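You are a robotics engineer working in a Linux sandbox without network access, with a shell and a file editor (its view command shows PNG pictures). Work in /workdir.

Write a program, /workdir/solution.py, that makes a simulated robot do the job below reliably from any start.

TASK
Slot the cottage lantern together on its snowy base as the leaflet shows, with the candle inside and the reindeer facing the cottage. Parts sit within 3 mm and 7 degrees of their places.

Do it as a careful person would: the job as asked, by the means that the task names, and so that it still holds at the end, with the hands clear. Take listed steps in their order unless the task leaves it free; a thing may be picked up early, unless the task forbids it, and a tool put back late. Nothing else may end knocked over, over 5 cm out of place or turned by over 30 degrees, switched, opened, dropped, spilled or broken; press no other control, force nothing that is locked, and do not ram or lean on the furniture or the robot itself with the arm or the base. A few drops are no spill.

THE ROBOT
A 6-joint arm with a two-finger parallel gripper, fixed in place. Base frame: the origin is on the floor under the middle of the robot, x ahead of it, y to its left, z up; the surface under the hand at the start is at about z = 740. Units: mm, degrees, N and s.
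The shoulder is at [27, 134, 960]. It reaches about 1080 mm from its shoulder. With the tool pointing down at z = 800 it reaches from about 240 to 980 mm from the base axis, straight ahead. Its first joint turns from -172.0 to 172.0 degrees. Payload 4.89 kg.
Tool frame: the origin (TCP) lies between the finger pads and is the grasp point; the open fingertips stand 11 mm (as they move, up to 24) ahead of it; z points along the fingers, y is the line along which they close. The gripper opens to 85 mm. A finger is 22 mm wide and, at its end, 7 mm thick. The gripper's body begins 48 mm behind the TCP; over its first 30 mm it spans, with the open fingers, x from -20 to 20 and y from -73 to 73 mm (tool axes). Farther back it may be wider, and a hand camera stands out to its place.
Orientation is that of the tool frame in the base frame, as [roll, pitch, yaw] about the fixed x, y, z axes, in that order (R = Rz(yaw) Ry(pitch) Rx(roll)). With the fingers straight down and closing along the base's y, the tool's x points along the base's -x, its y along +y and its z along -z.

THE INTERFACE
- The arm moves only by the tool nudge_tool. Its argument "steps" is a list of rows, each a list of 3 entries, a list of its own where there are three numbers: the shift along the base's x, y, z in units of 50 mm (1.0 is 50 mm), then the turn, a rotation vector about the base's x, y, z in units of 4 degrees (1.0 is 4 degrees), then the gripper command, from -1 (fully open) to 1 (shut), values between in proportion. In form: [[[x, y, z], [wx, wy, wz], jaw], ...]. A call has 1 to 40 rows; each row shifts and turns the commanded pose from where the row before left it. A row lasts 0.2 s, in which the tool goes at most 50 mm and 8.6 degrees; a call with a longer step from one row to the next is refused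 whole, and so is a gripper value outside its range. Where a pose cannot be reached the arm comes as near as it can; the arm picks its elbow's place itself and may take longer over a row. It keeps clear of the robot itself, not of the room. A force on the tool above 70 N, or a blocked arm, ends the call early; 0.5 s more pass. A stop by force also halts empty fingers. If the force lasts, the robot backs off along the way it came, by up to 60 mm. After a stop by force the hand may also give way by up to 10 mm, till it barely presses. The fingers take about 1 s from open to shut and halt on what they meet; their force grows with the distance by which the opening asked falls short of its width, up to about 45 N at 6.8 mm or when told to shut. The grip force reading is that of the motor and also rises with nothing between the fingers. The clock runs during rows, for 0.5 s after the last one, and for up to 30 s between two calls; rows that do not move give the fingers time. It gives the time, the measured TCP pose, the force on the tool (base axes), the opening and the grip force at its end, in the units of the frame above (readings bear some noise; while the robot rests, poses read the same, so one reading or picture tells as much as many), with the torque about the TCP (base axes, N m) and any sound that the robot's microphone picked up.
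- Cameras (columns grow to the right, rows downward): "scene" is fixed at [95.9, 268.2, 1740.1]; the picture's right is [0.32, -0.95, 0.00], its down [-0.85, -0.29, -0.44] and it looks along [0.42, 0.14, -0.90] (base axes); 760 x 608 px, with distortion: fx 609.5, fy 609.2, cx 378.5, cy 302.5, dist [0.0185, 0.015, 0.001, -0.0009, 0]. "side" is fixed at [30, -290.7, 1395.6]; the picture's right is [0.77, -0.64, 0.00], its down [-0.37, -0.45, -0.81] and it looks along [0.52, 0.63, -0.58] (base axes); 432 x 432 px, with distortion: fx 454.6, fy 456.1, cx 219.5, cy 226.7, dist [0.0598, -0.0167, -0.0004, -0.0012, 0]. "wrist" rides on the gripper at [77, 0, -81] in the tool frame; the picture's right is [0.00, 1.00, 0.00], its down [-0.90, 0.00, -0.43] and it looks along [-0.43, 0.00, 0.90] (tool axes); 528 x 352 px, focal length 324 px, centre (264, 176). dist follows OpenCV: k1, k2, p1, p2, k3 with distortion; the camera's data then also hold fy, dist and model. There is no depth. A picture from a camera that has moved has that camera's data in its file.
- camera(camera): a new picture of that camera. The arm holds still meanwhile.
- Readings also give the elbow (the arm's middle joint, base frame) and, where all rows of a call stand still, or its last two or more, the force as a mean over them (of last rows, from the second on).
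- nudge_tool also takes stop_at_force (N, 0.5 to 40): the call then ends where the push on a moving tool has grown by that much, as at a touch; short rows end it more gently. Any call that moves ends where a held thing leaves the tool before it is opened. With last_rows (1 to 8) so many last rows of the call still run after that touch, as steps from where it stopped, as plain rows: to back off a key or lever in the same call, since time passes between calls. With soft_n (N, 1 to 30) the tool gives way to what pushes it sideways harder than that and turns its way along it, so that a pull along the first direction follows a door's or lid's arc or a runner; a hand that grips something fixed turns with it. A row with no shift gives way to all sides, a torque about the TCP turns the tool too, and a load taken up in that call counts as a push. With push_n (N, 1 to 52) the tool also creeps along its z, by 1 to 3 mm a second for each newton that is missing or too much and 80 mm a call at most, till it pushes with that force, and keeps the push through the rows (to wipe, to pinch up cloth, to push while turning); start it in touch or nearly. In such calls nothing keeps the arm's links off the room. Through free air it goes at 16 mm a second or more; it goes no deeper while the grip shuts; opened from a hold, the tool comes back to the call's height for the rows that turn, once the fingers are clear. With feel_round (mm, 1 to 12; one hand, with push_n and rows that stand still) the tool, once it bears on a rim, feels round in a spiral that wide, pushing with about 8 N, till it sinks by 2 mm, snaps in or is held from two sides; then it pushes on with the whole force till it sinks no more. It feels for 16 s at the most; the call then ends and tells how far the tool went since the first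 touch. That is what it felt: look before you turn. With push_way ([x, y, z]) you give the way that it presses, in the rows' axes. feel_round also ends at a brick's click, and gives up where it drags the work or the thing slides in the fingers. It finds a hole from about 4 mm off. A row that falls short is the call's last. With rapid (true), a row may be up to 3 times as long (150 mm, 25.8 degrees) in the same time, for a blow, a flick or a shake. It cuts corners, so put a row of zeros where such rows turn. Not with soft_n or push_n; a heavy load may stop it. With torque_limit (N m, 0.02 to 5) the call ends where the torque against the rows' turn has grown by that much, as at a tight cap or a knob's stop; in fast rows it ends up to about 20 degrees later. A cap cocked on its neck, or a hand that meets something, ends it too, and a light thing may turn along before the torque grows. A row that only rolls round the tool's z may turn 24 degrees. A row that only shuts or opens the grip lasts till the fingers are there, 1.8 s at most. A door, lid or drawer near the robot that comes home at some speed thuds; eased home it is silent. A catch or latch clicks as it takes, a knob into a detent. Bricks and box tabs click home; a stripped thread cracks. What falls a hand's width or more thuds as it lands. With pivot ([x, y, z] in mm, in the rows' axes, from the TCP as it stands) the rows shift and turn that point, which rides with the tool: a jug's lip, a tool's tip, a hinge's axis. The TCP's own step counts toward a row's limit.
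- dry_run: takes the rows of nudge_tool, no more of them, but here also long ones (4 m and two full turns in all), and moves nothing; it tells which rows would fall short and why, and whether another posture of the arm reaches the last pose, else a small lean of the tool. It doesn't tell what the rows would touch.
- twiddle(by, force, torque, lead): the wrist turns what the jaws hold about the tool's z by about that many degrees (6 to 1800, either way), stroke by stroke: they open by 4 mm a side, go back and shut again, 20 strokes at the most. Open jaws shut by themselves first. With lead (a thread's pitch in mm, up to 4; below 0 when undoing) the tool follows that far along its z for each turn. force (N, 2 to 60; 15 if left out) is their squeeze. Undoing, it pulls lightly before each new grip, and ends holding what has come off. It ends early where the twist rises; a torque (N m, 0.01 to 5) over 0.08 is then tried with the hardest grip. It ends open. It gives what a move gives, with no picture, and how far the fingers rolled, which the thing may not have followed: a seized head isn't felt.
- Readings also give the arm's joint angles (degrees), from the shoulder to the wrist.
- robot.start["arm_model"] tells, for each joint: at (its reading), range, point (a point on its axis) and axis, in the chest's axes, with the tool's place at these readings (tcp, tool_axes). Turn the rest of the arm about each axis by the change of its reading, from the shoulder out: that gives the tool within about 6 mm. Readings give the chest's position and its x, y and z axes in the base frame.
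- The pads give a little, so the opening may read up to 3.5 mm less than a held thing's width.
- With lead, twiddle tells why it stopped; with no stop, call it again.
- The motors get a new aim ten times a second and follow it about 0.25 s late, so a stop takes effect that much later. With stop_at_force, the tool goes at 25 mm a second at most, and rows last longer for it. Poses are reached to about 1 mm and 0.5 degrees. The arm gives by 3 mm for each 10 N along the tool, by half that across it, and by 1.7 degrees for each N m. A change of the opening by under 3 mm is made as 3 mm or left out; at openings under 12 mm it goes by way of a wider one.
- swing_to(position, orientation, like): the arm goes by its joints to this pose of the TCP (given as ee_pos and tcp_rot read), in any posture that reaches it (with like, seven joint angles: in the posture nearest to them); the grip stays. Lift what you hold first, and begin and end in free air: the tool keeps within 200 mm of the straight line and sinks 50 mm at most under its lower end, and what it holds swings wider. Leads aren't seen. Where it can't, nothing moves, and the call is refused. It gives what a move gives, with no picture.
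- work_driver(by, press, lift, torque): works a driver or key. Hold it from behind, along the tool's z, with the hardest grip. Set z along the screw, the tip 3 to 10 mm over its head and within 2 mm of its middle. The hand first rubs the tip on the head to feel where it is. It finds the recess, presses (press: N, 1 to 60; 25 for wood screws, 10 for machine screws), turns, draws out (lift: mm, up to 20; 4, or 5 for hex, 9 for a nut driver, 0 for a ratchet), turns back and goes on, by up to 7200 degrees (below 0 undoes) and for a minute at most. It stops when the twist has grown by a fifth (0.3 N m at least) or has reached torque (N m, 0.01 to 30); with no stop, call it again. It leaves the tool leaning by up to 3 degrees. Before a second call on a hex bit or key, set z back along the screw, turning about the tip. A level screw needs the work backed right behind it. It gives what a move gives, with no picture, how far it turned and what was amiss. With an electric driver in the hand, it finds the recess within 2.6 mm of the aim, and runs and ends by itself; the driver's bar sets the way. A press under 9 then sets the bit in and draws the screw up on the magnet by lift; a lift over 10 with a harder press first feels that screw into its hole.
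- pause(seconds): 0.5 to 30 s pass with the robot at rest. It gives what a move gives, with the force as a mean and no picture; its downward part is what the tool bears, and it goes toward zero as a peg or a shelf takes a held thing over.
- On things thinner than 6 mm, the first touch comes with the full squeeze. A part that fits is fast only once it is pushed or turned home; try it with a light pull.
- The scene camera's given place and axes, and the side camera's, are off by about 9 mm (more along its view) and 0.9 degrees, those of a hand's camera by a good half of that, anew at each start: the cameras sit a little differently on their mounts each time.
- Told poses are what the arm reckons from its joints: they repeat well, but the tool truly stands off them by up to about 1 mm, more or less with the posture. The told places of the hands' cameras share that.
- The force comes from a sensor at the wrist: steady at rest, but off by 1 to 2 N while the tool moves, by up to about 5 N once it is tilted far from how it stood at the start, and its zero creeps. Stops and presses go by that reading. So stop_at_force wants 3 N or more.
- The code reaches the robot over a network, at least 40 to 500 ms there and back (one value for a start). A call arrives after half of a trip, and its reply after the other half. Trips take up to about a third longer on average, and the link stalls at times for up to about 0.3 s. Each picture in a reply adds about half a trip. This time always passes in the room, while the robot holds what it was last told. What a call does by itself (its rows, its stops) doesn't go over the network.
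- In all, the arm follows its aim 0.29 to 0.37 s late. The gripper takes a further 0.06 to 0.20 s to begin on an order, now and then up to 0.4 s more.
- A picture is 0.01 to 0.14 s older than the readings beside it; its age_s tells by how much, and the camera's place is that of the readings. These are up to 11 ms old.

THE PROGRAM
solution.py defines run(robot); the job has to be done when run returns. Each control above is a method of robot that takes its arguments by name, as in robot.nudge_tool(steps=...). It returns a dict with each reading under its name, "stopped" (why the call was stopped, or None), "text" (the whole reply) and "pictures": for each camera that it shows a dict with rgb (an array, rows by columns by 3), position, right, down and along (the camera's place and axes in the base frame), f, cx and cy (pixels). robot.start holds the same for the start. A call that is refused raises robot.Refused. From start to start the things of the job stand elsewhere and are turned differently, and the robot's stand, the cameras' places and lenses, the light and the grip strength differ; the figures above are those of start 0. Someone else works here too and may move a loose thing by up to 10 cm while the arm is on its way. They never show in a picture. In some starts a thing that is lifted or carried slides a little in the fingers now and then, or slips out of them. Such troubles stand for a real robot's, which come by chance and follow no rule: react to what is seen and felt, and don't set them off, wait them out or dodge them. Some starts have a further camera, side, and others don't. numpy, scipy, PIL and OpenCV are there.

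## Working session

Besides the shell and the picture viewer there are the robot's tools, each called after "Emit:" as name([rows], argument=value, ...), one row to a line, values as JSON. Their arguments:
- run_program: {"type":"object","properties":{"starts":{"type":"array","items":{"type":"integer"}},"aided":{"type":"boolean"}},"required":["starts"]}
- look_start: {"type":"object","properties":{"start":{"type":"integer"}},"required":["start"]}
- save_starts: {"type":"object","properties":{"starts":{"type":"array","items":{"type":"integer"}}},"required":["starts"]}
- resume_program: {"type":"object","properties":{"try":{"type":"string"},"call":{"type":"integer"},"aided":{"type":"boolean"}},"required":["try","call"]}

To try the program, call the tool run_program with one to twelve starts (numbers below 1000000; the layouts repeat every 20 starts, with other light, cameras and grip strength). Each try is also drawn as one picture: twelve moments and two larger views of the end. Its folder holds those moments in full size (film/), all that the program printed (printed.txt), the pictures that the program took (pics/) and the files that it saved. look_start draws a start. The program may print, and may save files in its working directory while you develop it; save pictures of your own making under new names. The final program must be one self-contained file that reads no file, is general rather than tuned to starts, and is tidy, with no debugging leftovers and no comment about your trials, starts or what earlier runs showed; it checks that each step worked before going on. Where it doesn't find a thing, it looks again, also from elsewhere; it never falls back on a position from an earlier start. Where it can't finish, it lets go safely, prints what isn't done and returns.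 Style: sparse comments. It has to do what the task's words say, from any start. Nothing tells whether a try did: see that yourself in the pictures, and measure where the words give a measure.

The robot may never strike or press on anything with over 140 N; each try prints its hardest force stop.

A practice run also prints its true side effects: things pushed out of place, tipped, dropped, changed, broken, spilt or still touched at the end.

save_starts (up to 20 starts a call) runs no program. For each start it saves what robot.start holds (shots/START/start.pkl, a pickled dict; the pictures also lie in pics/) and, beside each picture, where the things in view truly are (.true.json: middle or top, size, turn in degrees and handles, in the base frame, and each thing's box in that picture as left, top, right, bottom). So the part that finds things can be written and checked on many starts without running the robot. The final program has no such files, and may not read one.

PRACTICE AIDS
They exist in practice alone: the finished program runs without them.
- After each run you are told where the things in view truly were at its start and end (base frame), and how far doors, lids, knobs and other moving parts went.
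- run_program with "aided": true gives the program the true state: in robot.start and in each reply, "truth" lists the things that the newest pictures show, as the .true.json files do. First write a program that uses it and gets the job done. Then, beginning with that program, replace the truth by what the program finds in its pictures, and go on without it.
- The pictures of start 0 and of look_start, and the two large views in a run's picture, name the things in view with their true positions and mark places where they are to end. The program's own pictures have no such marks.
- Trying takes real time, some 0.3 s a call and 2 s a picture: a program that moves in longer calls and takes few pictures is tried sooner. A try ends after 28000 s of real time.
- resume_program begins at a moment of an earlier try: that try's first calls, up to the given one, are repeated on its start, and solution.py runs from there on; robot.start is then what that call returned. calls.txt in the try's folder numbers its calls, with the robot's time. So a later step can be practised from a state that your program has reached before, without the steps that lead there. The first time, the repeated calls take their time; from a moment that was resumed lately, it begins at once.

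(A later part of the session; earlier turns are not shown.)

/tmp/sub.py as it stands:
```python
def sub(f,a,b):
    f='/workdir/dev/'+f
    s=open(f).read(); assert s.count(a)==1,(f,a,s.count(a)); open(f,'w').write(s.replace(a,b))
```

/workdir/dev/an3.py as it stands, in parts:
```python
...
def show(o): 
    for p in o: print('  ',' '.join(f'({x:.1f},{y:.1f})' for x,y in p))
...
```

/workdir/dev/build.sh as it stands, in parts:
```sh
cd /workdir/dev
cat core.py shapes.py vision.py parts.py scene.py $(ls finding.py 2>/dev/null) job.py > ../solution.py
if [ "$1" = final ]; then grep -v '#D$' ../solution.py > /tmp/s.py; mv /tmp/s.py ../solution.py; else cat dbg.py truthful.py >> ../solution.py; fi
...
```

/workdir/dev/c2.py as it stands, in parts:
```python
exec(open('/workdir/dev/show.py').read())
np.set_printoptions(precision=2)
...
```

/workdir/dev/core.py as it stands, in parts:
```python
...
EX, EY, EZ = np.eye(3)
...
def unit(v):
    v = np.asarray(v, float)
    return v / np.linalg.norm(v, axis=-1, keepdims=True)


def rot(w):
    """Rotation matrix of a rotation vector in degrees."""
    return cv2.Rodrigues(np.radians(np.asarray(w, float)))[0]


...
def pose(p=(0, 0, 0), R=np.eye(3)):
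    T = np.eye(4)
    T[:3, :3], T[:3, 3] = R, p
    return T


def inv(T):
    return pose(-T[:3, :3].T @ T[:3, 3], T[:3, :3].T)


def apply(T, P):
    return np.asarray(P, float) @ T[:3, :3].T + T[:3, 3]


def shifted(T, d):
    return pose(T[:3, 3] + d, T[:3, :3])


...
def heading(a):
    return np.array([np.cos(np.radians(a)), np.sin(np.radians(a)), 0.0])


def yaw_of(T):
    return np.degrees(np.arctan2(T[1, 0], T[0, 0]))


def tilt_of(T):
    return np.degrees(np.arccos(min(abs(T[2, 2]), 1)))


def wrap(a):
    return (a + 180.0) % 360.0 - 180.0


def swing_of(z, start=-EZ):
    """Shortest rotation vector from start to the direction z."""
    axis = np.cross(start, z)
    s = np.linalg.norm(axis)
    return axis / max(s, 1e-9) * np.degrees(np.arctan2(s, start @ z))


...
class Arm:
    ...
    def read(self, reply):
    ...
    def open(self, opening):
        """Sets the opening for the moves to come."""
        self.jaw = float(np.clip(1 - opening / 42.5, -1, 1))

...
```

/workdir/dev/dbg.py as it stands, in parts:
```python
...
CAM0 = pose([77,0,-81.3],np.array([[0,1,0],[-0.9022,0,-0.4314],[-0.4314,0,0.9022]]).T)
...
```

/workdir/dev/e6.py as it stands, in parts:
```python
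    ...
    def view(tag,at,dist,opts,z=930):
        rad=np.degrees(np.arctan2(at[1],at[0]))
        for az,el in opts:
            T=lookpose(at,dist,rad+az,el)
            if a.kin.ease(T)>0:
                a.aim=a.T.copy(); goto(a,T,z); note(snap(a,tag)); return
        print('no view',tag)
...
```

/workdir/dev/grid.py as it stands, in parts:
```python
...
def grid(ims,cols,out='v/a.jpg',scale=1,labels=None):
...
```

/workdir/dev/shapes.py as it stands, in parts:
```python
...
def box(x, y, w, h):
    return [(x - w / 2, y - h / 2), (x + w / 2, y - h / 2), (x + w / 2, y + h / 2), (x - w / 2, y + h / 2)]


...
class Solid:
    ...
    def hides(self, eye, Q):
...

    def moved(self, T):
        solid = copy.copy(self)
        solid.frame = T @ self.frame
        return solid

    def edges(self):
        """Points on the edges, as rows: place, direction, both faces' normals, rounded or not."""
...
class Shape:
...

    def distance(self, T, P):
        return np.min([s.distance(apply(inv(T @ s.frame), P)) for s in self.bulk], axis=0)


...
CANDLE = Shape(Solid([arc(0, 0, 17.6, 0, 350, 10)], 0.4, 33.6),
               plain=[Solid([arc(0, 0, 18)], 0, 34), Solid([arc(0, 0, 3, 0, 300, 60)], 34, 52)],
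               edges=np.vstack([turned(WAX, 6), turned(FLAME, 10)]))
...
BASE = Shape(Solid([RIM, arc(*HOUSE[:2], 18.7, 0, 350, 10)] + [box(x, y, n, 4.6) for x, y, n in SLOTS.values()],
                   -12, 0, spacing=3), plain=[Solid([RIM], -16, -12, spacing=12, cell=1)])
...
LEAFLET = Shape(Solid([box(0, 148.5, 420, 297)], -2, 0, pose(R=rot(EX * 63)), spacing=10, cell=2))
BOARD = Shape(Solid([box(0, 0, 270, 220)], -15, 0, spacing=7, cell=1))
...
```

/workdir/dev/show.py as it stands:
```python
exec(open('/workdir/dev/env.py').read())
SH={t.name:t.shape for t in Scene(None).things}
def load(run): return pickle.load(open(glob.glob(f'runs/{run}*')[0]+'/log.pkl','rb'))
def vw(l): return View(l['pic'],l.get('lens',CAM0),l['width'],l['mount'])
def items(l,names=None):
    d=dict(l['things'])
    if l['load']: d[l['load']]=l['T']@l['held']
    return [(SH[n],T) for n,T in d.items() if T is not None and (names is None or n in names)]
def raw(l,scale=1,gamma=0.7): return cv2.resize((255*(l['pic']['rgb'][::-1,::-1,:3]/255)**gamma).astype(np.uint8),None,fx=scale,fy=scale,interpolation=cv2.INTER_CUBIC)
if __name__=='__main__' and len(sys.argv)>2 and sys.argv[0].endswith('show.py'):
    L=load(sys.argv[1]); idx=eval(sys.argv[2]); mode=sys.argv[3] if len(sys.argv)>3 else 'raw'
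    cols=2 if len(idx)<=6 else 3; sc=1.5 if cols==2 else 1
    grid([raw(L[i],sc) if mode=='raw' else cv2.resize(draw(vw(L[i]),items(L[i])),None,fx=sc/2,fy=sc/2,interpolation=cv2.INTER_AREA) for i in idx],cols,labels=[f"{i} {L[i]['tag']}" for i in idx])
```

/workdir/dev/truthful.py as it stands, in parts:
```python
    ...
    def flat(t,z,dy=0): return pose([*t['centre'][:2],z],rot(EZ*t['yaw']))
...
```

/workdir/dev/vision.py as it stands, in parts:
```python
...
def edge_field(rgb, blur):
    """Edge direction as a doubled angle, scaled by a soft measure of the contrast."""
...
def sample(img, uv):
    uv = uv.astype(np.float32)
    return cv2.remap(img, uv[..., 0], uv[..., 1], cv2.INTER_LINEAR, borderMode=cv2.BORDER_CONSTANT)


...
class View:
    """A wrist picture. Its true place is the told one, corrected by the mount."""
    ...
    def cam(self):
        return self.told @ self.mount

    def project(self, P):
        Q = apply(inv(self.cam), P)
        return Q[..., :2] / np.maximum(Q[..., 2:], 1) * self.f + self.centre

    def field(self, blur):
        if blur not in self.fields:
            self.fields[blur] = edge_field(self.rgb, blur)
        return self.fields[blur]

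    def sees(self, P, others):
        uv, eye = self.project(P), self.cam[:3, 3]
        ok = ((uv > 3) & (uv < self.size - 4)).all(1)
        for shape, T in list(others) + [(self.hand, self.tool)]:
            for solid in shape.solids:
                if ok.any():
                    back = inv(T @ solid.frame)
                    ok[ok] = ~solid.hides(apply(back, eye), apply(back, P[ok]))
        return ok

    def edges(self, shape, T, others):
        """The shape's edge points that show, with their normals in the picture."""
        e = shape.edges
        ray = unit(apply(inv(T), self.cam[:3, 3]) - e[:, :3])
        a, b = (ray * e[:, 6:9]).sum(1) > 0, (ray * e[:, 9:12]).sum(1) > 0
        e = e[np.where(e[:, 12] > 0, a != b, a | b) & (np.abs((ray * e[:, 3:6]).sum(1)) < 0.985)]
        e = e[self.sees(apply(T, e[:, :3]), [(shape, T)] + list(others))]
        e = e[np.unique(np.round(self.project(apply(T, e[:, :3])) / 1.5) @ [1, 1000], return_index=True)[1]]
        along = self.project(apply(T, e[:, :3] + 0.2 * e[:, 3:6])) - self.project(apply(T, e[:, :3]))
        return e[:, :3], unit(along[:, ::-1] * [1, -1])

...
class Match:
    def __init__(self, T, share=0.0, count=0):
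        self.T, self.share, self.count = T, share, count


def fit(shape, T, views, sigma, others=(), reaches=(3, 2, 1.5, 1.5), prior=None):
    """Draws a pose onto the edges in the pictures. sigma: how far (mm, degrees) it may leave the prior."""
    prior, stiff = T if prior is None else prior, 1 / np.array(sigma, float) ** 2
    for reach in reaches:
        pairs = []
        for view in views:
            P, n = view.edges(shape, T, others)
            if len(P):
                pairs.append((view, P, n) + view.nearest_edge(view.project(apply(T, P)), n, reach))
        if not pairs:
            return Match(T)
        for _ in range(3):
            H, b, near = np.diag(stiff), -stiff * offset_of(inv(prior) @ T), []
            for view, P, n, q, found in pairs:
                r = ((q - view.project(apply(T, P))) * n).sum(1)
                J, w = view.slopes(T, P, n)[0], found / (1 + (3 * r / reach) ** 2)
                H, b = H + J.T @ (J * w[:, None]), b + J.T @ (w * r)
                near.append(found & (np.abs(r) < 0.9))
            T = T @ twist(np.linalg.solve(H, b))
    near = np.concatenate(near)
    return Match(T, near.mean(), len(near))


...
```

```bash
cd /workdir; cat > dev/s1.py <<'EOF'
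exec(open('/workdir/dev/show.py').read())
def turn_about(T, point, w):
    return pose(point, rot(w)) @ pose(-point) @ T
def respond(view, blur, uv, n):
    return (sample(view.field(blur), uv) * np.c_[n[:, 0] ** 2 - n[:, 1] ** 2, 2 * n[:, 0] * n[:, 1]]).sum(-1)
def slid(shape, T, view, slides, asides, turns):
    """A plate seen edge-on: the slide, shift and turn about the pads that best explain its ends and corners."""
    best, pads, level = (-np.inf, T), apply(view.tool, (0, 0, 5)), unit(np.cross(T[:3, 1], EZ))
    for slide in slides:
        P, n = view.edges(shape, shifted(T, -slide * EZ), ())
        across = np.flatnonzero(np.abs(n[:, 1]) > 0.9)
        if len(across) < 1: break
        v = view.project(apply(shifted(T, -slide * EZ), P[across]))[:, 1]
        weight = np.full(len(P), 2.0 / len(P))
        weight[across] = WC
        for end in (v < v.min() + 2, v > v.max() - 2):
            weight[across[end]] = 0.6 / end.sum()
        moves = [(slide + d, x, a) for d in (-1, -0.5, 0, 0.5) for x in asides for a in turns]
        poses = [turn_about(shifted(T, x * level - d * EZ), pads, a * T[:3, 1]) for d, x, a in moves]
        scores = respond(view, 1.0, view.project(np.array([apply(S, P) for S in poses])), n) @ weight
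        scores -= [PEN * min(1, (d / 2) ** 2) + 0.004 * abs(d) + 0.1 * (x / max(asides)) ** 2 + 0.02 * abs(a) for d, x, a in moves]
        if scores.max() > best[0]: best = (scores.max(), poses[scores.argmax()], moves[scores.argmax()])
    return best
WC,PEN=float(sys.argv[1]),float(sys.argv[2])
bad=0;N=0;errs=[];lat={};xs=[]
SIG=(0.01,1,0.01,0.15,0.01,0.15)
for d in sorted(glob.glob('runs/012*')):
    L=pickle.load(open(d+'/log.pkl','rb')); ref={}
    for i,l in enumerate(L):
        n=l['load']
        if not n or 'roof' in n or 'fence' in n or n=='candle' or l['tag'].startswith('blocked') or l['tag']=='trouble': continue
        v=vw(l)
        if l['tag'].startswith('gripped'):
            T0=l['T']@l['held']; m=fit(SH[n],T0,[v],SIG,(),(5,3,2))
            sc,S,mv=slid(SH[n],m.T,v,[0],np.arange(-2,2.1,.2),[0]); ref[n]=inv(l['T'])@S; xs.append((n[0]+n[-1],round(mv[1],1),mv[0])); continue
        T=l['T']@ref[n]; c=apply(T,SH[n].middle); key='wall' if 'wall' in n else n
        t=min([t for t in l['truth'] if key in t['name']],key=lambda t:np.linalg.norm(t['centre']-c))
        sc,S,mv=slid(SH[n],T,v,np.arange(0,40,2),[-.3,0,.3],np.arange(-6,6.1,1) if 'pointed' in n else [0])
        m=fit(SH[n],S,[v],SIG,(),(3,2,1.5))
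        e=t['centre']-apply(m.T,SH[n].middle); N+=1; errs.append(e[2])
        tip=apply(inv(v.tool)@m.T,[0,0,-11])[1]; lat.setdefault(d,[]).append('%s%+.1f'%(n[0],tip))
        if abs(e[2])>2 or abs(tilt_of(m.T)-t['tilt'])>1.5: print(d[9:],i,l['tag'],'true',round(c[2]-t['centre'][2],1),t['tilt'],'est',np.array(mv),round(sc,2),round(tilt_of(m.T),1))
print(N,np.median(errs),np.std(errs))
for k in sorted({x[0] for x in xs}): print(k,np.array([x[1] for x in xs if x[0]==k]),np.array([x[2] for x in xs if x[0]==k]))
for d in lat: print(d[9:],*lat[d][::2])
EOF
python3 dev/s1.py 0.08 0.15
```

```text
start1 30 high left wall true 8.1 1 est [13  0  0] 0.56 0.1
start1 31 low left wall true 7.6 1 est [0 0 0] 0.5 0.1
start1 36 high right wall true 11.5 0 est [18  0  0] 0.71 0.3
start1 37 low right wall true 10.8 0 est [0 0 0] 0.48 0.1
start1 66 low tabbed fir half true 4.3 0 est [-0.5  0.   0. ] 0.88 0.1
start1 73 high pointed fir half true 1.0 0 est [4. 0. 1.] 1.12 1.2
start1 74 low pointed fir half true 0.8 0 est [4. 0. 1.] 1.11 1.0
start10 30 high left wall true -0.4 0 est [8 0 0] 1.25 0.5
start10 31 low left wall true 0.5 0 est [12.5  0.   0. ] 0.91 0.2
start10 36 high right wall true 0.2 0 est [8 0 0] 0.8 0.3
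start10 37 low right wall true 0.4 0 est [18.5  0.   0. ] 0.69 0.2
start10 80 low pointed fir half true 1.1 0 est [ 3.5 -0.3  1. ] 0.73 1.0
start10 86 low reindeer true -0.6 0 est [5 0 0] 0.89 0.2
start11 37 low right wall true 1.0 0 est [38.5  0.   0. ] 0.47 0.1
start11 60 high pointed fir half true 8.3 4 est [13.5  0.  -2. ] 1.03 1.7
start11 61 low pointed fir half true 8.3 4 est [-0.5  0.   1. ] 0.97 1.3
start12 31 high left wall true 0.6 0 est [9 0 0] 0.91 0.0
start12 32 low left wall true 0.2 0 est [5 0 0] 0.79 0.0
start12 38 low right wall true 0.7 0 est [9 0 0] 0.62 0.1
start12 78 high reindeer true -0.9 0 est [3 0 0] 1.0 0.2
start12 79 low reindeer true -1.2 0 est [3 0 0] 0.75 0.2
start13 34 high left wall true 1.2 0 est [6 0 0] 0.69 0.5
start13 40 high right wall true 0.3 1 est [ 4.5 -0.3  0. ] 0.77 0.4
start2 31 low left wall true 1.5 0 est [ 4.5 -0.3  0. ] 0.76 0.1
start2 36 high right wall true 0.5 0 est [ 4.5 -0.3  0. ] 0.76 0.6
start2 37 low right wall true 0.5 0 est [ 4.5 -0.3  0. ] 0.76 0.6
start3 24 high window gable true -1.5 0 est [1 0 0] 1.54 0.2
start3 25 low window gable true -1.1 0 est [1 0 0] 1.61 0.3
start3 31 low left wall true -1.1 0 est [5 0 0] 0.69 0.2
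start3 36 high right wall true 0.2 0 est [5.5 0.  0. ] 0.97 0.3
start3 37 low right wall true -0.3 0 est [5.5 0.  0. ] 0.86 0.2
start3 71 high pointed fir half true -0.2 0 est [4.5 0.  2. ] 1.47 2.4
start3 72 low pointed fir half true -0.4 0 est [4.5 0.  2. ] 1.55 2.0
start3 77 high reindeer true 1.2 2 est [3.5 0.  0. ] 0.7 0.2
start3 78 low reindeer true 0.7 2 est [5 0 0] 0.61 0.2
start4 30 high left wall true 0.4 0 est [4.5 0.  0. ] 0.68 0.3
start4 31 low left wall true -0.1 0 est [10.5  0.   0. ] 0.78 0.3
start4 36 high right wall true 1.0 0 est [5 0 0] 0.76 0.4
start4 37 low right wall true -0.0 0 est [8.5 0.  0. ] 0.87 0.3
start8 43 high reindeer true -1.5 0 est [2.5 0.  0. ] 1.33 0.2
start9 28 high left wall true 1.3 0 est [7 0 0] 0.82 0.1
start9 29 low left wall true 1.4 0 est [5 0 0] 0.85 0.1
start9 34 high right wall true 0.4 1 est [8.5 0.  0. ] 1.17 0.4
start9 35 low right wall true 0.1 1 est [16  0  0] 0.86 0.5
start9 75 high pointed fir half true 1.5 1 est [4. 0. 1.] 1.82 0.7
start9 76 low pointed fir half true 1.5 1 est [4. 0. 1.] 1.81 0.7
start9 82 low reindeer true -0.1 0 est [3.5 0.  0. ] 0.82 0.3
120 0.7948170189700932 4.963744162997567
de [-0.4 -0.2  0.4 -0.6  0.2 -0.  -0.4 -0.4  0.6  0.4  0.6 -0. ] [0.  0.5 0.5 0.  0.5 0.5 0.  0.  0.  0.5 0.5 0. ]
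ll [2.  2.  2.  1.8 2.  1.6 1.8 1.8 2. ] [-0.5  0.  -1.  -0.5 -1.  -0.5  0.  -0.5 -1. ]
pf [ 2.   1.6  2.  -1.   1.8 -0.6  2. ] [-0.5 -1.  -1.   0.5 -0.5  0.  -1. ]
rl [2.  2.  2.  1.6 2.  1.4 1.8 1.4 2. ] [-1.  -0.5 -1.  -0.5 -0.5 -0.5 -0.5 -0.5  0. ]
rr [-0.4  0.2 -0.4 -0.   0.6 -0.2] [0.  0.  0.5 0.  0.5 0. ]
tf [-0.2 -0.2 -0.  -0.4  0.6 -0.2  0.4  0.4] [0.  0.  0.  0.5 0.5 0.  0.  0. ]
we [-0.  -0.6  0.2 -0.4 -0.  -0.4 -0.2 -0.2  0.6  0.6 -0. ] [0.5 0.  0.5 0.5 0.5 0.  0.5 0.  0.  0.5 0.5]
start1 d-0.4 w-0.2 l-0.2 r-0.1 t-0.3 p-0.0 r-0.2
start10 d+0.3 w+0.2 l+0.2 r-0.0 t+0.0 p-0.0 r-0.0
start11 d+0.2 w+0.1 r+0.1 t+0.2 p+0.2
start12 d-0.8 w-0.7 l-0.0 r-0.3 t-0.6 p-0.4 r-0.4
start13 d-0.2 w-0.1 l-0.1 r+0.0 t-0.1
start2 d+0.2 w+0.2 l-0.1 r+0.0
start3 d-0.1 w-0.1 l-0.2 r-0.3 t-0.4 p-0.1 r-0.3
start4 d-0.1 w+0.2 l+0.1 r-0.2
start6 d-0.0 w-0.3
start7 d+0.4
start8 w-0.4 t-0.1 p-0.1 r+0.0
start9 d+0.2 w+0.1 l-0.2 r-0.3 t-0.2 p-0.0 r-0.1
```

```bash
cd /workdir; cat > dev/f0.py <<'EOF'
exec(open('/workdir/dev/show.py').read())
ims=[]
for d in sorted(glob.glob('runs/008*'))[:6]:
    L=pickle.load(open(d+'/log.pkl','rb'))
    vs=[View(l['pic'],CAM0,l['width'],np.eye(4)) for l in L if l['tag']=='survey' or 1][:7]
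    X,Y=np.meshgrid(np.arange(1150,150,-2.5),np.arange(1000,-500,-2.5),indexing='ij'); P=np.dstack([X,Y,X*0+748])
    out=np.zeros(X.shape+(3,)); best=np.full(X.shape,1e9)
    for v in vs:
        uv=v.project(P); ok=v.sees(P.reshape(-1,3),[]).reshape(X.shape); w=np.linalg.norm((uv-v.centre)/v.size,axis=2)+1e9*~ok
        out[w<best]=sample(v.rgb,uv)[w<best]; best=np.minimum(best,w)
    ims.append(out.astype(np.uint8))
grid(ims,3)
print([l['tag'] for l in L])
EOF
python3 dev/f0.py
```

```text
['survey', 'survey', 'survey', 'survey', 'survey', 'survey', 'survey', 'base', 'base', 'base', 'base', 'base', 'chimney roof', 'chimney roof', 'dormer roof', 'dormer roof', 'battery candle', 'battery candle', 'door gable', 'window gable', 'pointed fir half']
```

View /workdir/v/a.jpg

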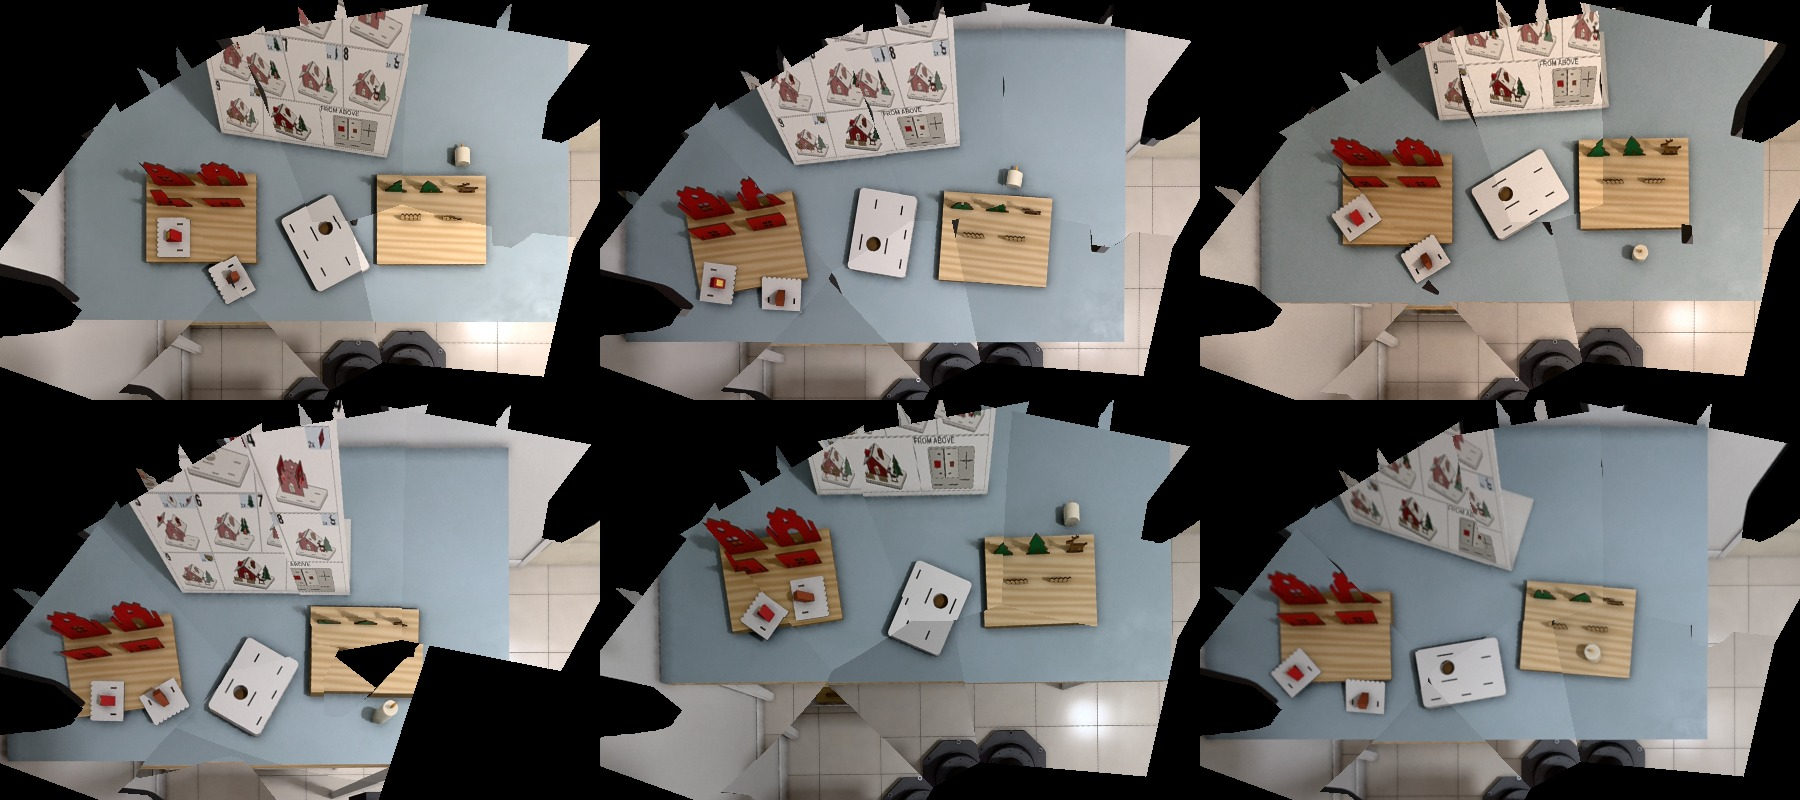

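```bash
cd /workdir; python3 - <<'EOF'
exec(open('/tmp/sub.py').read())
sub('vision.py','''    def sees(self, P, others):''','''    def mask(self, outlines, margin=0):
        """The pixels inside the hulls of these sets of points, grown or shrunk by a margin."""
        mask = np.zeros(self.size[::-1], np.uint8)
        for P in outlines:
            ahead = P[apply(inv(self.cam), P)[:, 2] > 5]
            if len(ahead) > 2:
                cv2.fillConvexPoly(mask, cv2.convexHull(np.round(self.project(ahead)).astype(np.int32)), 1)
        grow = cv2.dilate if margin > 0 else cv2.erode
        return grow(mask, np.ones((2 * abs(margin) + 1,) * 2, np.uint8)) > 0

    def covered(self, things, margin=4):
        """The pixels taken up by these things and by the hand."""
        return self.mask([apply(T, s.corners()) for shape, T in things for s in shape.bulk]
                         + [apply(self.tool, s.corners()) for s in self.hand.solids], margin)

    def sees(self, P, others):''')
sub('vision.py','np.abs(r) < 0.9))','np.abs(r) < 0.6 * reach))')
sub('vision.py','''        self.T, self.share, self.count = T, share, count
''','''        self.T, self.share, self.count = T, share, count
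        self.worth = (share - 0.5) * np.sqrt(count)
''')
sub('shapes.py','''    def moved(self, T):''','''    def corners(self):
        return apply(self.frame, [(x, y, z) for x, y in self.loops[0] for z in (self.lo, self.hi)])

    def moved(self, T):''')
EOF
cat > dev/finding.py <<'EOF'


# ---------------------------------------------------------------- finding

CELL = 3.0
GRID = np.dstack(np.meshgrid(np.arange(150, 1200, CELL), np.arange(-600, 1050, CELL), indexing="ij"))


def laid_flat(view, image, z):
    """A picture as a map of the plane at this height."""
    return sample(np.float32(image), view.project(np.dstack([GRID, np.full(GRID.shape[:2], z)])))


def mean_map(views, images, masks, z):
    weights = [cv2.erode(np.float32(laid_flat(v, m, z) > 0.99), np.ones((3, 3)))[..., None] for v, m in zip(views, masks)]
    return sum(i * w for i, w in zip(images, weights)) / np.maximum(sum(weights), 1)


def peaks(scores, size, keep):
    found = np.flatnonzero(scores == cv2.dilate(scores, np.ones((size, size))))
    return [(scores.flat[i], GRID.reshape(-1, 2)[i]) for i in found[np.argsort(-scores.flat[found])[:keep]]]


def scan(shape, z, views, yaws, keep=8):
    """The level poses at height z in which the shape's edges at its own z = 0 best match the pictures."""
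    fields = [edge_field(laid_flat(v, cv2.GaussianBlur(v.rgb, (0, 0), 0.8), z), 1.0) for v in views]
    field = mean_map(views, fields, [~v.covered([]) for v in views], z)
    e = shape.edges[(np.abs(shape.edges[:, 2]) < 0.01) & (np.abs(shape.edges[:, 5]) < 0.01)]
    half, found = int(np.linalg.norm(e[:, :2], axis=1).max() / CELL) + 1, []
    for yaw in yaws:
        R = rot(EZ * yaw)
        cells, d = np.round(e[:, :3] @ R.T / CELL).astype(int) + half, e[:, 3:6] @ R.T
        kernel = np.zeros((2 * half + 1, 2 * half + 1, 2), np.float32)
        np.add.at(kernel, (cells[:, 0], cells[:, 1]), np.c_[d[:, 0] ** 2 - d[:, 1] ** 2, -2 * d[:, 0] * d[:, 1]])
        scores = sum(cv2.filter2D(field[..., k], -1, kernel[..., k], borderType=cv2.BORDER_CONSTANT) for k in (0, 1))
        found += [(score, pose((*p, z), R)) for score, p in peaks(scores, 15, 4)]
    best = []
    for _, T in sorted(found, key=lambda f: -f[0]):
        if len(best) < keep and not any(np.linalg.norm((T - S)[:3, 3]) < 30 and abs(wrap(yaw_of(T) - yaw_of(S))) < 15 for S in best):
            best.append(T)
    return best


def tones(view):
    """Two measures of hue, and the brightness, all as logarithms."""
    r, g, b = np.log(cv2.GaussianBlur(view.rgb, (0, 0), 1.0) + 12).transpose(2, 0, 1)
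    return np.dstack([r - b, 2 * g - r - b, g])


def table_outline(views, base):
    """The hull of the area round the base that has the colour found next to it."""
    z = base[2, 3] - 16
    hues = mean_map(views, [laid_flat(v, tones(v), z) for v in views], [~v.covered([]) for v in views], z)
    gap = BASE.distance(base, np.dstack([GRID, np.full(GRID.shape[:2], z + 8)]))
    colour = np.median(hues[(gap > 8) & (gap < 35)], axis=0)
    alike = (np.abs(hues - colour) < (0.11, 0.11, 0.9)).all(2)
    labels = ndimage.label(ndimage.binary_opening(alike, np.ones((5, 5))))[0]
    near = np.unique(labels[gap < 60])
    return cv2.convexHull(np.float32(GRID[np.isin(labels, near[near > 0])]))[:, 0]


def strange(view, surfaces, things):
    """The pixels that differ from the surface they should show, and those that could be judged."""
    tone = tones(view)
    odd, judged = np.zeros((2, *tone.shape[:2]), bool)
    for outline, own in surfaces:
        area = view.mask([outline], -3) & ~view.covered([t for t in things if t[1] is not own])
        if area.sum() > 400:
            d = tone - np.median(tone[area], axis=0)
            odd |= area & ((np.abs(d[..., :2]) > 0.17).any(2) | (d[..., 2] < -0.7))
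            judged |= area
    return ndimage.binary_opening(odd, np.ones((2, 2))), judged


def strange_spots(views, surfaces, things, z):
    """Places on the table where something unknown lies, the plainest first."""
    odd, judged = zip(*(strange(v, surfaces, things) for v in views))
    share = mean_map(views, [laid_flat(v, o, z)[..., None] for v, o in zip(views, odd)], judged, z)
    return [(s, np.r_[p, z]) for s, p in peaks(cv2.GaussianBlur(share, (0, 0), 18 / CELL), 25, 8) if s > 0.02]


def directions(step):
    n = int(41253 / step ** 2)
    z = 1 - (2 * np.arange(n) + 1) / n
    return np.array([heading(137.508 * k) for k in range(n)]) * np.sqrt(1 - z ** 2)[:, None] + z[:, None] * EZ


def tumbled(shape, spot, view, others, keep):
    """Likely poses of a part that rests near the spot in any attitude, from the edges in one picture."""
    eye, axes = view.cam[:3, 3], view.cam[:3, :3]
    way, distance = unit(spot - eye), np.linalg.norm(spot - eye)
    axes = rot(swing_of(way, axes[:, 2])) @ axes
    cell, reach = 2.0, 20
    half = int(1.5 * shape.radius / cell) + reach + 2
    plane = spot + cell * (np.dstack(np.mgrid[-half:half + 1, -half:half + 1])[..., ::-1] @ axes[:, :2].T)
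    uv = view.project(plane)
    shown = cv2.erode(sample(np.float32(~view.covered(others, 2)), uv), np.ones((3, 3)))[..., None]
    field = cv2.GaussianBlur(edge_field(sample(cv2.GaussianBlur(view.rgb, (0, 0), 1.0), uv), 0.3) * shown, (0, 0), 1.1)
    maps = np.array([field @ np.float32(heading(30 * k)[:2]) for k in range(12)])
    windows = np.lib.stride_tricks.sliding_window_view(maps, (2 * reach + 1,) * 2, (1, 2))
    spins = np.array([rot(EZ * a) for a in range(0, 360, 6)])
    hull, found = np.vstack([s.corners() for s in shape.bulk]) - shape.middle, []
    for d in directions(11):
        R = rot(swing_of(EZ, d))
        e = shape.shown(shape.middle - distance * d)
        e = e[np.linspace(0, len(e) - 1, 70).astype(int)]
        Q, along = (e[:, :3] - shape.middle) @ R.T, e[:, 3:6] @ R.T
        for k, S in enumerate(spins):
            turn = axes @ S @ R
            depth = distance + (hull @ turn[2]).min() / -way[2]
            at = (Q @ S.T)[:, :2] * (distance / cell / np.maximum(depth + Q[:, 2:], distance / 1.5))
            col, row = np.round(at).astype(int).T + half - reach
            kind = np.round(np.arctan2(along[:, 1], along[:, 0]) * 12 / np.pi + 0.4 * k + 6).astype(int) % 12
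            scores = windows[kind, row, col].sum(0)
            i, j = np.unravel_index(scores.argmax(), scores.shape)
            centre = eye + (plane[half - reach + i, half - reach + j] - eye) * depth / distance
            found.append((scores[i, j], pose(centre - turn @ shape.middle, turn)))
    best = []
    for _, T in sorted(found, key=lambda f: -f[0])[:30 * keep]:
        if len(best) < keep and all(np.abs(shape.distance(S, apply(T, shape.points[::7]))).max() > 7 for S in best):
            best.append(T)
    return best


def find_at(shape, spot, views, others):
    """The best match of a part near the spot, in all the pictures."""
    sigma = [20] * 5 + [0.1 if shape is CANDLE else 20]
    starts = [T for view in views[:2] for T in tumbled(shape, spot, view, others, 14)]
    rough = [fit(shape, T, views, sigma, others, (10, 6, 3)) for T in starts]
    fine = [fit(shape, m.T, views, sigma, others) for m in sorted(rough, key=lambda m: -m.worth)[:6]]
    return max(fine, key=lambda m: m.worth)
EOF
python3 - <<'EOF'
exec(open('/tmp/sub.py').read())
sub('vision.py','''        e = shape.edges
        ray = unit(apply(inv(T), self.cam[:3, 3]) - e[:, :3])
        a, b = (ray * e[:, 6:9]).sum(1) > 0, (ray * e[:, 9:12]).sum(1) > 0
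        e = e[np.where(e[:, 12] > 0, a != b, a | b) & (np.abs((ray * e[:, 3:6]).sum(1)) < 0.985)]
        e = e[self.sees(apply(T, e[:, :3]), [(shape, T)] + list(others))]
''','''        e = shape.shown(apply(inv(T), self.cam[:3, 3]))
        e = e[self.sees(apply(T, e[:, :3]), others)]
''')
sub('shapes.py','''    def distance(self, T, P):
        return np.min(''','''    def shown(self, eye):
        """The edge points that can be seen from this place in the shape's frame."""
        e = self.edges
        ray = unit(eye - e[:, :3])
        a, b = (ray * e[:, 6:9]).sum(1) > 0, (ray * e[:, 9:12]).sum(1) > 0
        e = e[np.where(e[:, 12] > 0, a != b, a | b) & (np.abs((ray * e[:, 3:6]).sum(1)) < 0.985)]
        for solid in self.solids:
            e = e[~solid.hides(*(apply(inv(solid.frame), P) for P in (eye, e[:, :3])))]
        return e

    def distance(self, T, P):
        return np.min(''')
EOF
cat > dev/f1.py <<'EOF'
exec(open('/workdir/dev/show.py').read())
import pickle
ims=[]
for d in sorted(glob.glob('runs/008*')):
    L=pickle.load(open(d+'/log.pkl','rb')); tr={t['name']:t for t in pickle.load(open(d+'/truth.pkl','rb'))} if isinstance(pickle.load(open(d+'/truth.pkl','rb')),list) else pickle.load(open(d+'/truth.pkl','rb'))
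    mount=np.eye(4)
    vs=[View(l['pic'],CAM0,l['width'],mount) for l in L if l['tag']=='survey']
    t0=time.time(); print(d[5:],{k[:6]:(v['centre'][:2],v['yaw']) for k,v in tr.items() if 'board' in k or 'base' in k or 'leaf' in k})
    res={}
    for name,shape,z,yaws in (('base',BASE,756,range(0,360,3)),('board',BOARD,755,range(0,180,2)),('leaf',LEAFLET,740,range(-180,0,2))):
        c=scan(shape,z,vs,yaws)
        ms=[fit(shape,T,vs,(20,20,5,.1,.1,5),(),(8,5,4)) for T in c]
        o=sorted(range(len(ms)),key=lambda i:-ms[i].worth)
        print('  ',name,*['#%d %s %.0f %.2f %.1f |'%(i,ms[i].T[:2,3].round(),yaw_of(ms[i].T),ms[i].share,ms[i].worth) for i in o[:3]],round(time.time()-t0,1))
EOF
python3 dev/f1.py
```

```text
008_start21 {}
   base #0 [543. 188.] -152 0.91 15.8 | #2 [565. -43.] -90 0.70 6.7 | #3 [563. -43.] 89 0.64 4.8 | 2.9
   board #0 [603. -77.] 90 0.98 10.7 | #1 [605. 498.] 90 0.72 5.3 | #3 [568. 130.] 118 0.63 3.6 | 5.5
   leaf #0 [792. 242.] -99 0.93 5.4 | #6 [1109. -218.] -103 0.33 -0.4 | #2 [ 346. -188.] -90 0.46 -0.6 | 7.5
008_start22 {}
   base #0 [569. 295.] -9 1.00 21.0 | #7 [550.  47.] -96 0.70 7.1 | #2 [517.  49.] -94 0.71 7.1 | 2.9
   board #0 [554.  13.] 86 0.94 10.5 | #6 [542. 634.] 101 0.69 3.9 | #7 [571. 358.] 81 0.61 2.8 | 5.5
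   leaf #0 [770. 310.] -83 0.95 6.6 | #1 [294. 121.] -90 0.50 0.1 | #5 [451. 105.] -95 0.49 -0.2 | 7.2
008_start23 {}
   base #0 [666. 200.] -60 0.93 16.4 | #2 [655. -51.] -89 0.75 9.5 | #3 [654. -51.] 91 0.72 8.5 | 2.8
   board #0 [693. -84.] 91 0.87 9.0 | #2 [655. 507.] 90 0.77 6.6 | #7 [758. -84.] 90 0.72 5.2 | 5.3
   leaf #0 [879. 192.] -86 0.81 3.6 | #2 [888. 117.] -86 0.65 1.8 | #6 [ 584. -148.] -89 0.51 0.1 | 7.0
008_start24 {}
   base #0 [435. 368.] -30 0.84 13.9 | #2 [486. 124.] -92 0.78 7.3 | #3 [488. 123.] 89 0.69 4.8 | 2.8
   board #0 [522.  89.] 88 0.77 6.0 | #1 [458. 689.] 97 0.69 5.0 | #7 [830. 509.] 31 0.64 2.4 | 5.4
   leaf #0 [669. 337.] -91 0.87 5.6 | #3 [841. 646.] -149 0.66 1.8 | #1 [248. 226.] -90 0.56 0.9 | 7.2
008_start27 {}
   base #0 [624. 178.] 156 0.78 10.6 | #6 [687. -62.] -90 0.63 4.5 | #5 [ 655. -132.] -89 0.63 4.4 | 3.0
   board #0 [692. -97.] 92 0.79 6.5 | #1 [671. 541.] 99 0.64 3.2 | #7 [1021.  161.] 87 0.70 3.0 | 5.8
   leaf #0 [907. 245.] -90 0.78 2.6 | #3 [907. 281.] -91 0.78 2.6 | #1 [ 448. -193.] -90 0.48 -0.3 | 7.7
008_start29 {}
   base #0 [470. 349.] -81 0.92 16.2 | #2 [542.  94.] -95 0.70 7.1 | #3 [541.  94.] 85 0.68 6.4 | 3.0
   board #0 [579.  56.] 85 0.92 10.4 | #1 [559. 662.] 91 0.70 4.1 | #2 [481. 665.] 89 0.59 1.9 | 5.9
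   leaf #1 [790. 429.] -108 0.94 5.9 | #0 [301. 118.] -90 0.50 0.0 | #7 [757. 322.] -108 0.49 -0.2 | 7.8
008_start30 {}
   base #0 [535. 262.] 45 0.97 19.0 | #2 [493.   6.] -90 0.74 7.4 | #5 [493. -58.] -90 0.74 7.1 | 2.7
   board #0 [533. -26.] 90 0.87 8.6 | #1 [548. 547.] 90 0.71 4.8 | #3 [583. 222.] 135 0.64 3.7 | 5.6
   leaf #4 [764. 291.] -107 0.92 6.9 | #0 [291. 123.] -90 0.56 1.1 | #7 [ 420. -103.] -91 0.56 0.8 | 7.5
008_start32 {}
   base #0 [497. 295.] 25 0.98 19.0 | #2 [493.  58.] -102 0.81 10.1 | #3 [493.  58.] 78 0.80 9.8 | 2.7
   board #0 [524.  18.] 78 0.93 10.0 | #1 [502. 601.] 90 0.76 5.6 | #3 [812. 169.] 84 0.75 5.6 | 5.4
   leaf #4 [711. 256.] -96 0.88 6.4 | #6 [402. -25.] -102 0.58 1.2 | #7 [408.   4.] -102 0.51 0.2 | 7.3
```

```bash
cd /workdir; python3 - <<'EOF'
s=open('dev/finding.py').read()
a=s.index('def mean_map'); b=s.index('def directions')
s=s[:a]+'''def mean_map(views, images, masks, z):
    """The mean of the pictures where their masks hold; 0 where none does."""
    weights = [laid_flat(v, m, z) > 0.99 for v, m in zip(views, masks)]
    return np.float32(sum(laid_flat(v, i, z) * w for v, i, w in zip(views, images, weights)) / np.maximum(sum(weights), 1))


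def peaks(scores, size, keep):
    found = np.flatnonzero(scores == cv2.dilate(scores, np.ones((size, size))))
    return [(scores.flat[i], GRID.reshape(-1, 2)[i]) for i in found[np.argsort(-scores.flat[found])[:keep]]]


def tones(view):
    """Two measures of hue, and the brightness, all as logarithms."""
    r, g, b = np.log(cv2.GaussianBlur(view.rgb, (0, 0), 1.0) + 12).transpose(2, 0, 1)
    return np.dstack([r - b, 2 * g - r - b, g])


class Table:
    """The table's height, its hue (the commonest one in a survey) and the outline of what has that hue."""

    def __init__(self, views, z):
        self.z = z
        hues = np.vstack([tones(v)[~v.covered([])][::7, :2] for v in views])
        counts, *bins = np.histogram2d(*hues.T, 100, [(-1, 1)] * 2)
        i, j = np.unravel_index(ndimage.gaussian_filter(counts, 1.5).argmax(), counts.shape)
        self.hue = np.array([bins[0][i], bins[1][j]]) + 0.01
        labels = ndimage.label(ndimage.binary_opening(self.filled(views, z) < -0.3, np.ones((5, 5))))[0]
        sizes = np.bincount(labels.ravel())
        sizes[0] = 0
        self.outline = cv2.convexHull(np.float32(GRID[sizes[labels] > 0.1 * sizes.max()]))[:, 0]

    def filled(self, views, z):
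        """A map that is -1 on the bare table, 1 on other things and 0 where nothing was seen."""
        images = [np.clip((np.abs(tones(v)[..., :2] - self.hue).max(2) - 0.12) / 0.04, -1, 1) for v in views]
        return mean_map(views, images, [~v.covered([]) for v in views], z)

    def inside(self, p):
        return cv2.pointPolygonTest(self.outline, tuple(map(float, p[:2])), True)

    def scan(self, shape, height, views, yaws, keep):
        """Level poses of a thing whose outline, at this height, stands out best from the table."""
        z = self.z + height
        filled = self.filled(views, z)
        top = cv2.fillConvexPoly(np.zeros_like(filled), np.int32((self.outline - GRID[0, 0]) / CELL)[:, ::-1].copy(), 1)
        filled *= top
        footprint = np.array(box(0, 15, 420, 30) if shape is LEAFLET else shape.solids[0].loops[0])
        half, found = int(np.linalg.norm(footprint, axis=1).max() / CELL) + 8, []
        for yaw in yaws:
            cells = (footprint @ rot(EZ * yaw)[:2, :2].T / CELL + half)[:, ::-1]
            inside = cv2.fillPoly(np.zeros((2 * half + 1,) * 2, np.float32), [np.int32(np.round(cells * 16))], 1, shift=4)
            scores = cv2.filter2D(filled, -1, inside - 0.9 * cv2.GaussianBlur(inside, (0, 0), 3), borderType=cv2.BORDER_CONSTANT)
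            found += [(score, pose((*p, z), rot(EZ * yaw))) for score, p in peaks(scores, 9, 4)]
        best = []
        for _, T in sorted(found, key=lambda f: -f[0]):
            if len(best) < keep and not any(np.linalg.norm((T - S)[:3, 3]) < 15 and abs(wrap(yaw_of(T) - yaw_of(S))) < 9 for S in best):
                best.append(T)
        return best

    def strange(self, view, slabs, things):
        """The pixels that differ from the surface they should show, and those that could be judged."""
        tone = tones(view)
        odd, judged = np.zeros((2, *tone.shape[:2]), bool)
        rim = np.c_[self.outline, np.full(len(self.outline), self.z)]
        rim = np.vstack([rim + k * (np.roll(rim, 1, 0) - rim) for k in np.arange(0, 1, 0.1)])
        for outline, own in [(rim, None)] + [(apply(s.T, s.shape.solids[0].corners() * (1, 1, 0)), s.T) for s in slabs]:
            area = view.mask([outline], -4) & ~view.covered([(shape, T) for shape, T in things if T is not own])
            if area.sum() > 400:
                d = tone - np.median(tone[area], axis=0)
                odd |= area & ((np.abs(d[..., :2]) > 0.17).any(2) | (d[..., 2] < -0.7))
                judged |= area
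        return ndimage.binary_opening(odd, np.ones((2, 2))), judged

    def spots(self, views, slabs, things):
        """Places where something unknown lies, the plainest first."""
        share = mean_map(views, *zip(*(self.strange(v, slabs, things) for v in views)), self.z + 18)
        return [(s, np.r_[p, self.z + 8]) for s, p in peaks(cv2.GaussianBlur(share, (0, 0), 22 / CELL), 25, 8) if s > 0.02]


'''+s[b:]
open('dev/finding.py','w').write(s)
EOF
cat > dev/f1.py <<'EOF'
exec(open('/workdir/dev/show.py').read())
ims=[]
for d in sorted(glob.glob('runs/008*')):
    L=pickle.load(open(d+'/log.pkl','rb'))
    mount=np.eye(4)
    vs=[View(l['pic'],CAM0,l['width'],mount) for l in L if l['tag']=='survey']
    t0=time.time(); tb=Table(vs,740); print(d[5:],tb.hue*100,tb.outline.min(0),tb.outline.max(0))
    f=tb.filled(vs,748); im=cv2.cvtColor(np.uint8(127+127*f),cv2.COLOR_GRAY2RGB)
    cv2.polylines(im,[np.int32((tb.outline-GRID[0,0])/CELL)[:,::-1].copy()],True,(255,0,0)); ims.append(im[::-1,::-1])
    for name,shape,z,yaws in (('base',BASE,16,range(0,180,3)),('board',BOARD,15,range(0,180,2)),('leaf',LEAFLET,0,range(-180,0,2))):
        c=tb.scan(shape,z,vs,yaws,8)
        if shape is BASE: c=[T@pose(R=rot(EZ*a)) for T in c for a in (0,180)]
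        ms=[fit(shape,T,vs,(20,20,5,.1,.1,5),(),(8,5,4)) for T in c]
        o=sorted(range(len(ms)),key=lambda i:-ms[i].worth)
        print('  ',name,*['#%d %s %.0f %.2f %.1f |'%(i,ms[i].T[:2,3].round(),yaw_of(ms[i].T),ms[i].share,ms[i].worth) for i in o[:3]],round(time.time()-t0,1))
grid(ims,3)
EOF
python3 dev/f1.py
```

```text
008_start21 [-9.  3.] [ 300. -426.] [1134.  843.]
   base #1 [543. 188.] -152 0.91 15.8 | #11 [564. -43.] -90 0.71 7.1 | #10 [563. -43.] 89 0.64 4.8 | 2.3
   board #0 [603. -77.] 90 0.98 10.7 | #1 [605. 498.] 90 0.72 5.5 | #5 [895. 221.] 81 0.64 2.9 | 3.5
   leaf #4 [793. 242.] -99 0.91 5.2 | #6 [701.  62.] -179 0.59 1.5 | #1 [320.  85.] -89 0.30 -3.4 | 4.6
008_start22 [-11.   3.] [ 228. -315.] [1092.  945.]
   base #1 [569. 295.] -9 1.00 21.0 | #15 [517.  49.] -94 0.72 7.3 | #5 [512. -18.] -94 0.72 7.1 | 2.1
   board #0 [554.  13.] 86 0.94 10.5 | #1 [541. 634.] 101 0.69 4.0 | #6 [872. 400.] 97 0.65 3.2 | 3.3
   leaf #4 [766. 310.] -84 0.89 5.6 | #1 [262. 432.] -89 0.28 -4.0 | #5 [259. 368.] -93 0.25 -4.4 | 4.4
008_start23 [-1.  3.] [ 399. -417.] [1146.  855.]
   base #1 [666. 200.] -60 0.93 16.4 | #14 [731. -50.] 91 0.72 7.2 | #15 [730. -50.] -89 0.70 7.0 | 1.9
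   board #0 [693. -84.] 91 0.87 9.0 | #1 [655. 507.] 90 0.77 6.7 | #2 [982. 121.] 94 0.71 4.0 | 3.1
   leaf #0 [878. 192.] -86 0.81 3.5 | #6 [881. 201.] -90 0.66 1.8 | #1 [1070.  229.] -77 0.58 0.7 | 4.1
008_start24 [-13.   3.] [ 246. -273.] [1044.  996.]
   base #1 [435. 368.] -30 0.84 13.8 | #7 [531. 152.] -1 0.60 2.7 | #10 [531. 152.] -1 0.59 2.5 | 2.2
   board #1 [522.  89.] 88 0.79 6.3 | #0 [485. 694.] 98 0.72 5.5 | #3 [774. 260.] 89 0.63 3.1 | 3.4
   leaf #0 [669. 337.] -91 0.86 5.4 | #1 [675. 349.] -93 0.84 5.1 | #5 [856. 654.] -150 0.74 2.3 | 4.5
008_start27 [-17.   5.] [ 447. -432.] [1155.  858.]
   base #0 [624. 178.] 156 0.76 10.1 | #6 [ 741. -132.] 93 0.62 3.8 | #7 [ 742. -134.] -87 0.62 3.8 | 1.9
   board #1 [692. 543.] 98 0.82 7.0 | #0 [692. -97.] 92 0.79 6.5 | #4 [721. 522.] 9 0.69 4.2 | 3.1
   leaf #0 [908. 245.] -90 0.91 3.9 | #6 [921. 253.] -91 0.88 3.7 | #5 [1127.   12.] -6 0.63 1.0 | 4.1
008_start29 [-17.   3.] [ 228. -270.] [1098.  999.]
   base #15 [470. 349.] -81 0.92 16.0 | #1 [470. 349.] -81 0.92 16.0 | #11 [540.  94.] -94 0.66 5.7 | 2.2
   board #0 [579.  56.] 85 0.92 10.3 | #1 [559. 662.] 91 0.72 4.3 | #3 [561. 659.] 95 0.68 3.7 | 3.4
   leaf #1 [790. 429.] -108 0.94 5.9 | #6 [793. 439.] -108 0.76 3.4 | #7 [986. 459.] -68 0.50 0.0 | 4.4
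008_start30 [-13.   5.] [ 228. -360.] [1074.  879.]
   base #4 [535. 262.] 45 0.97 19.0 | #9 [493.   6.] -90 0.73 7.3 | #3 [493. -58.] -90 0.74 7.1 | 1.9
   board #0 [533. -26.] 90 0.87 8.5 | #1 [548. 547.] 90 0.71 4.9 | #5 [847. 189.] 74 0.70 4.5 | 3.2
   leaf #6 [764. 291.] -106 0.92 7.0 | #2 [258. 389.] -91 0.29 -3.6 | #0 [258. 368.] -90 0.24 -4.6 | 4.3
008_start32 [-17.   3.] [ 228. -315.] [1041.  945.]
   base #0 [497. 295.] 25 0.98 19.0 | #13 [493.  58.] -102 0.81 10.1 | #12 [493.  58.] 78 0.80 9.8 | 2.2
   board #0 [524.  18.] 78 0.93 10.0 | #1 [502. 601.] 90 0.76 5.6 | #2 [812. 169.] 84 0.74 5.5 | 3.5
   leaf #0 [711. 256.] -96 0.90 6.5 | #3 [986. 220.] -84 0.60 1.0 | #7 [980. 325.] -85 0.47 -0.3 | 4.6
```

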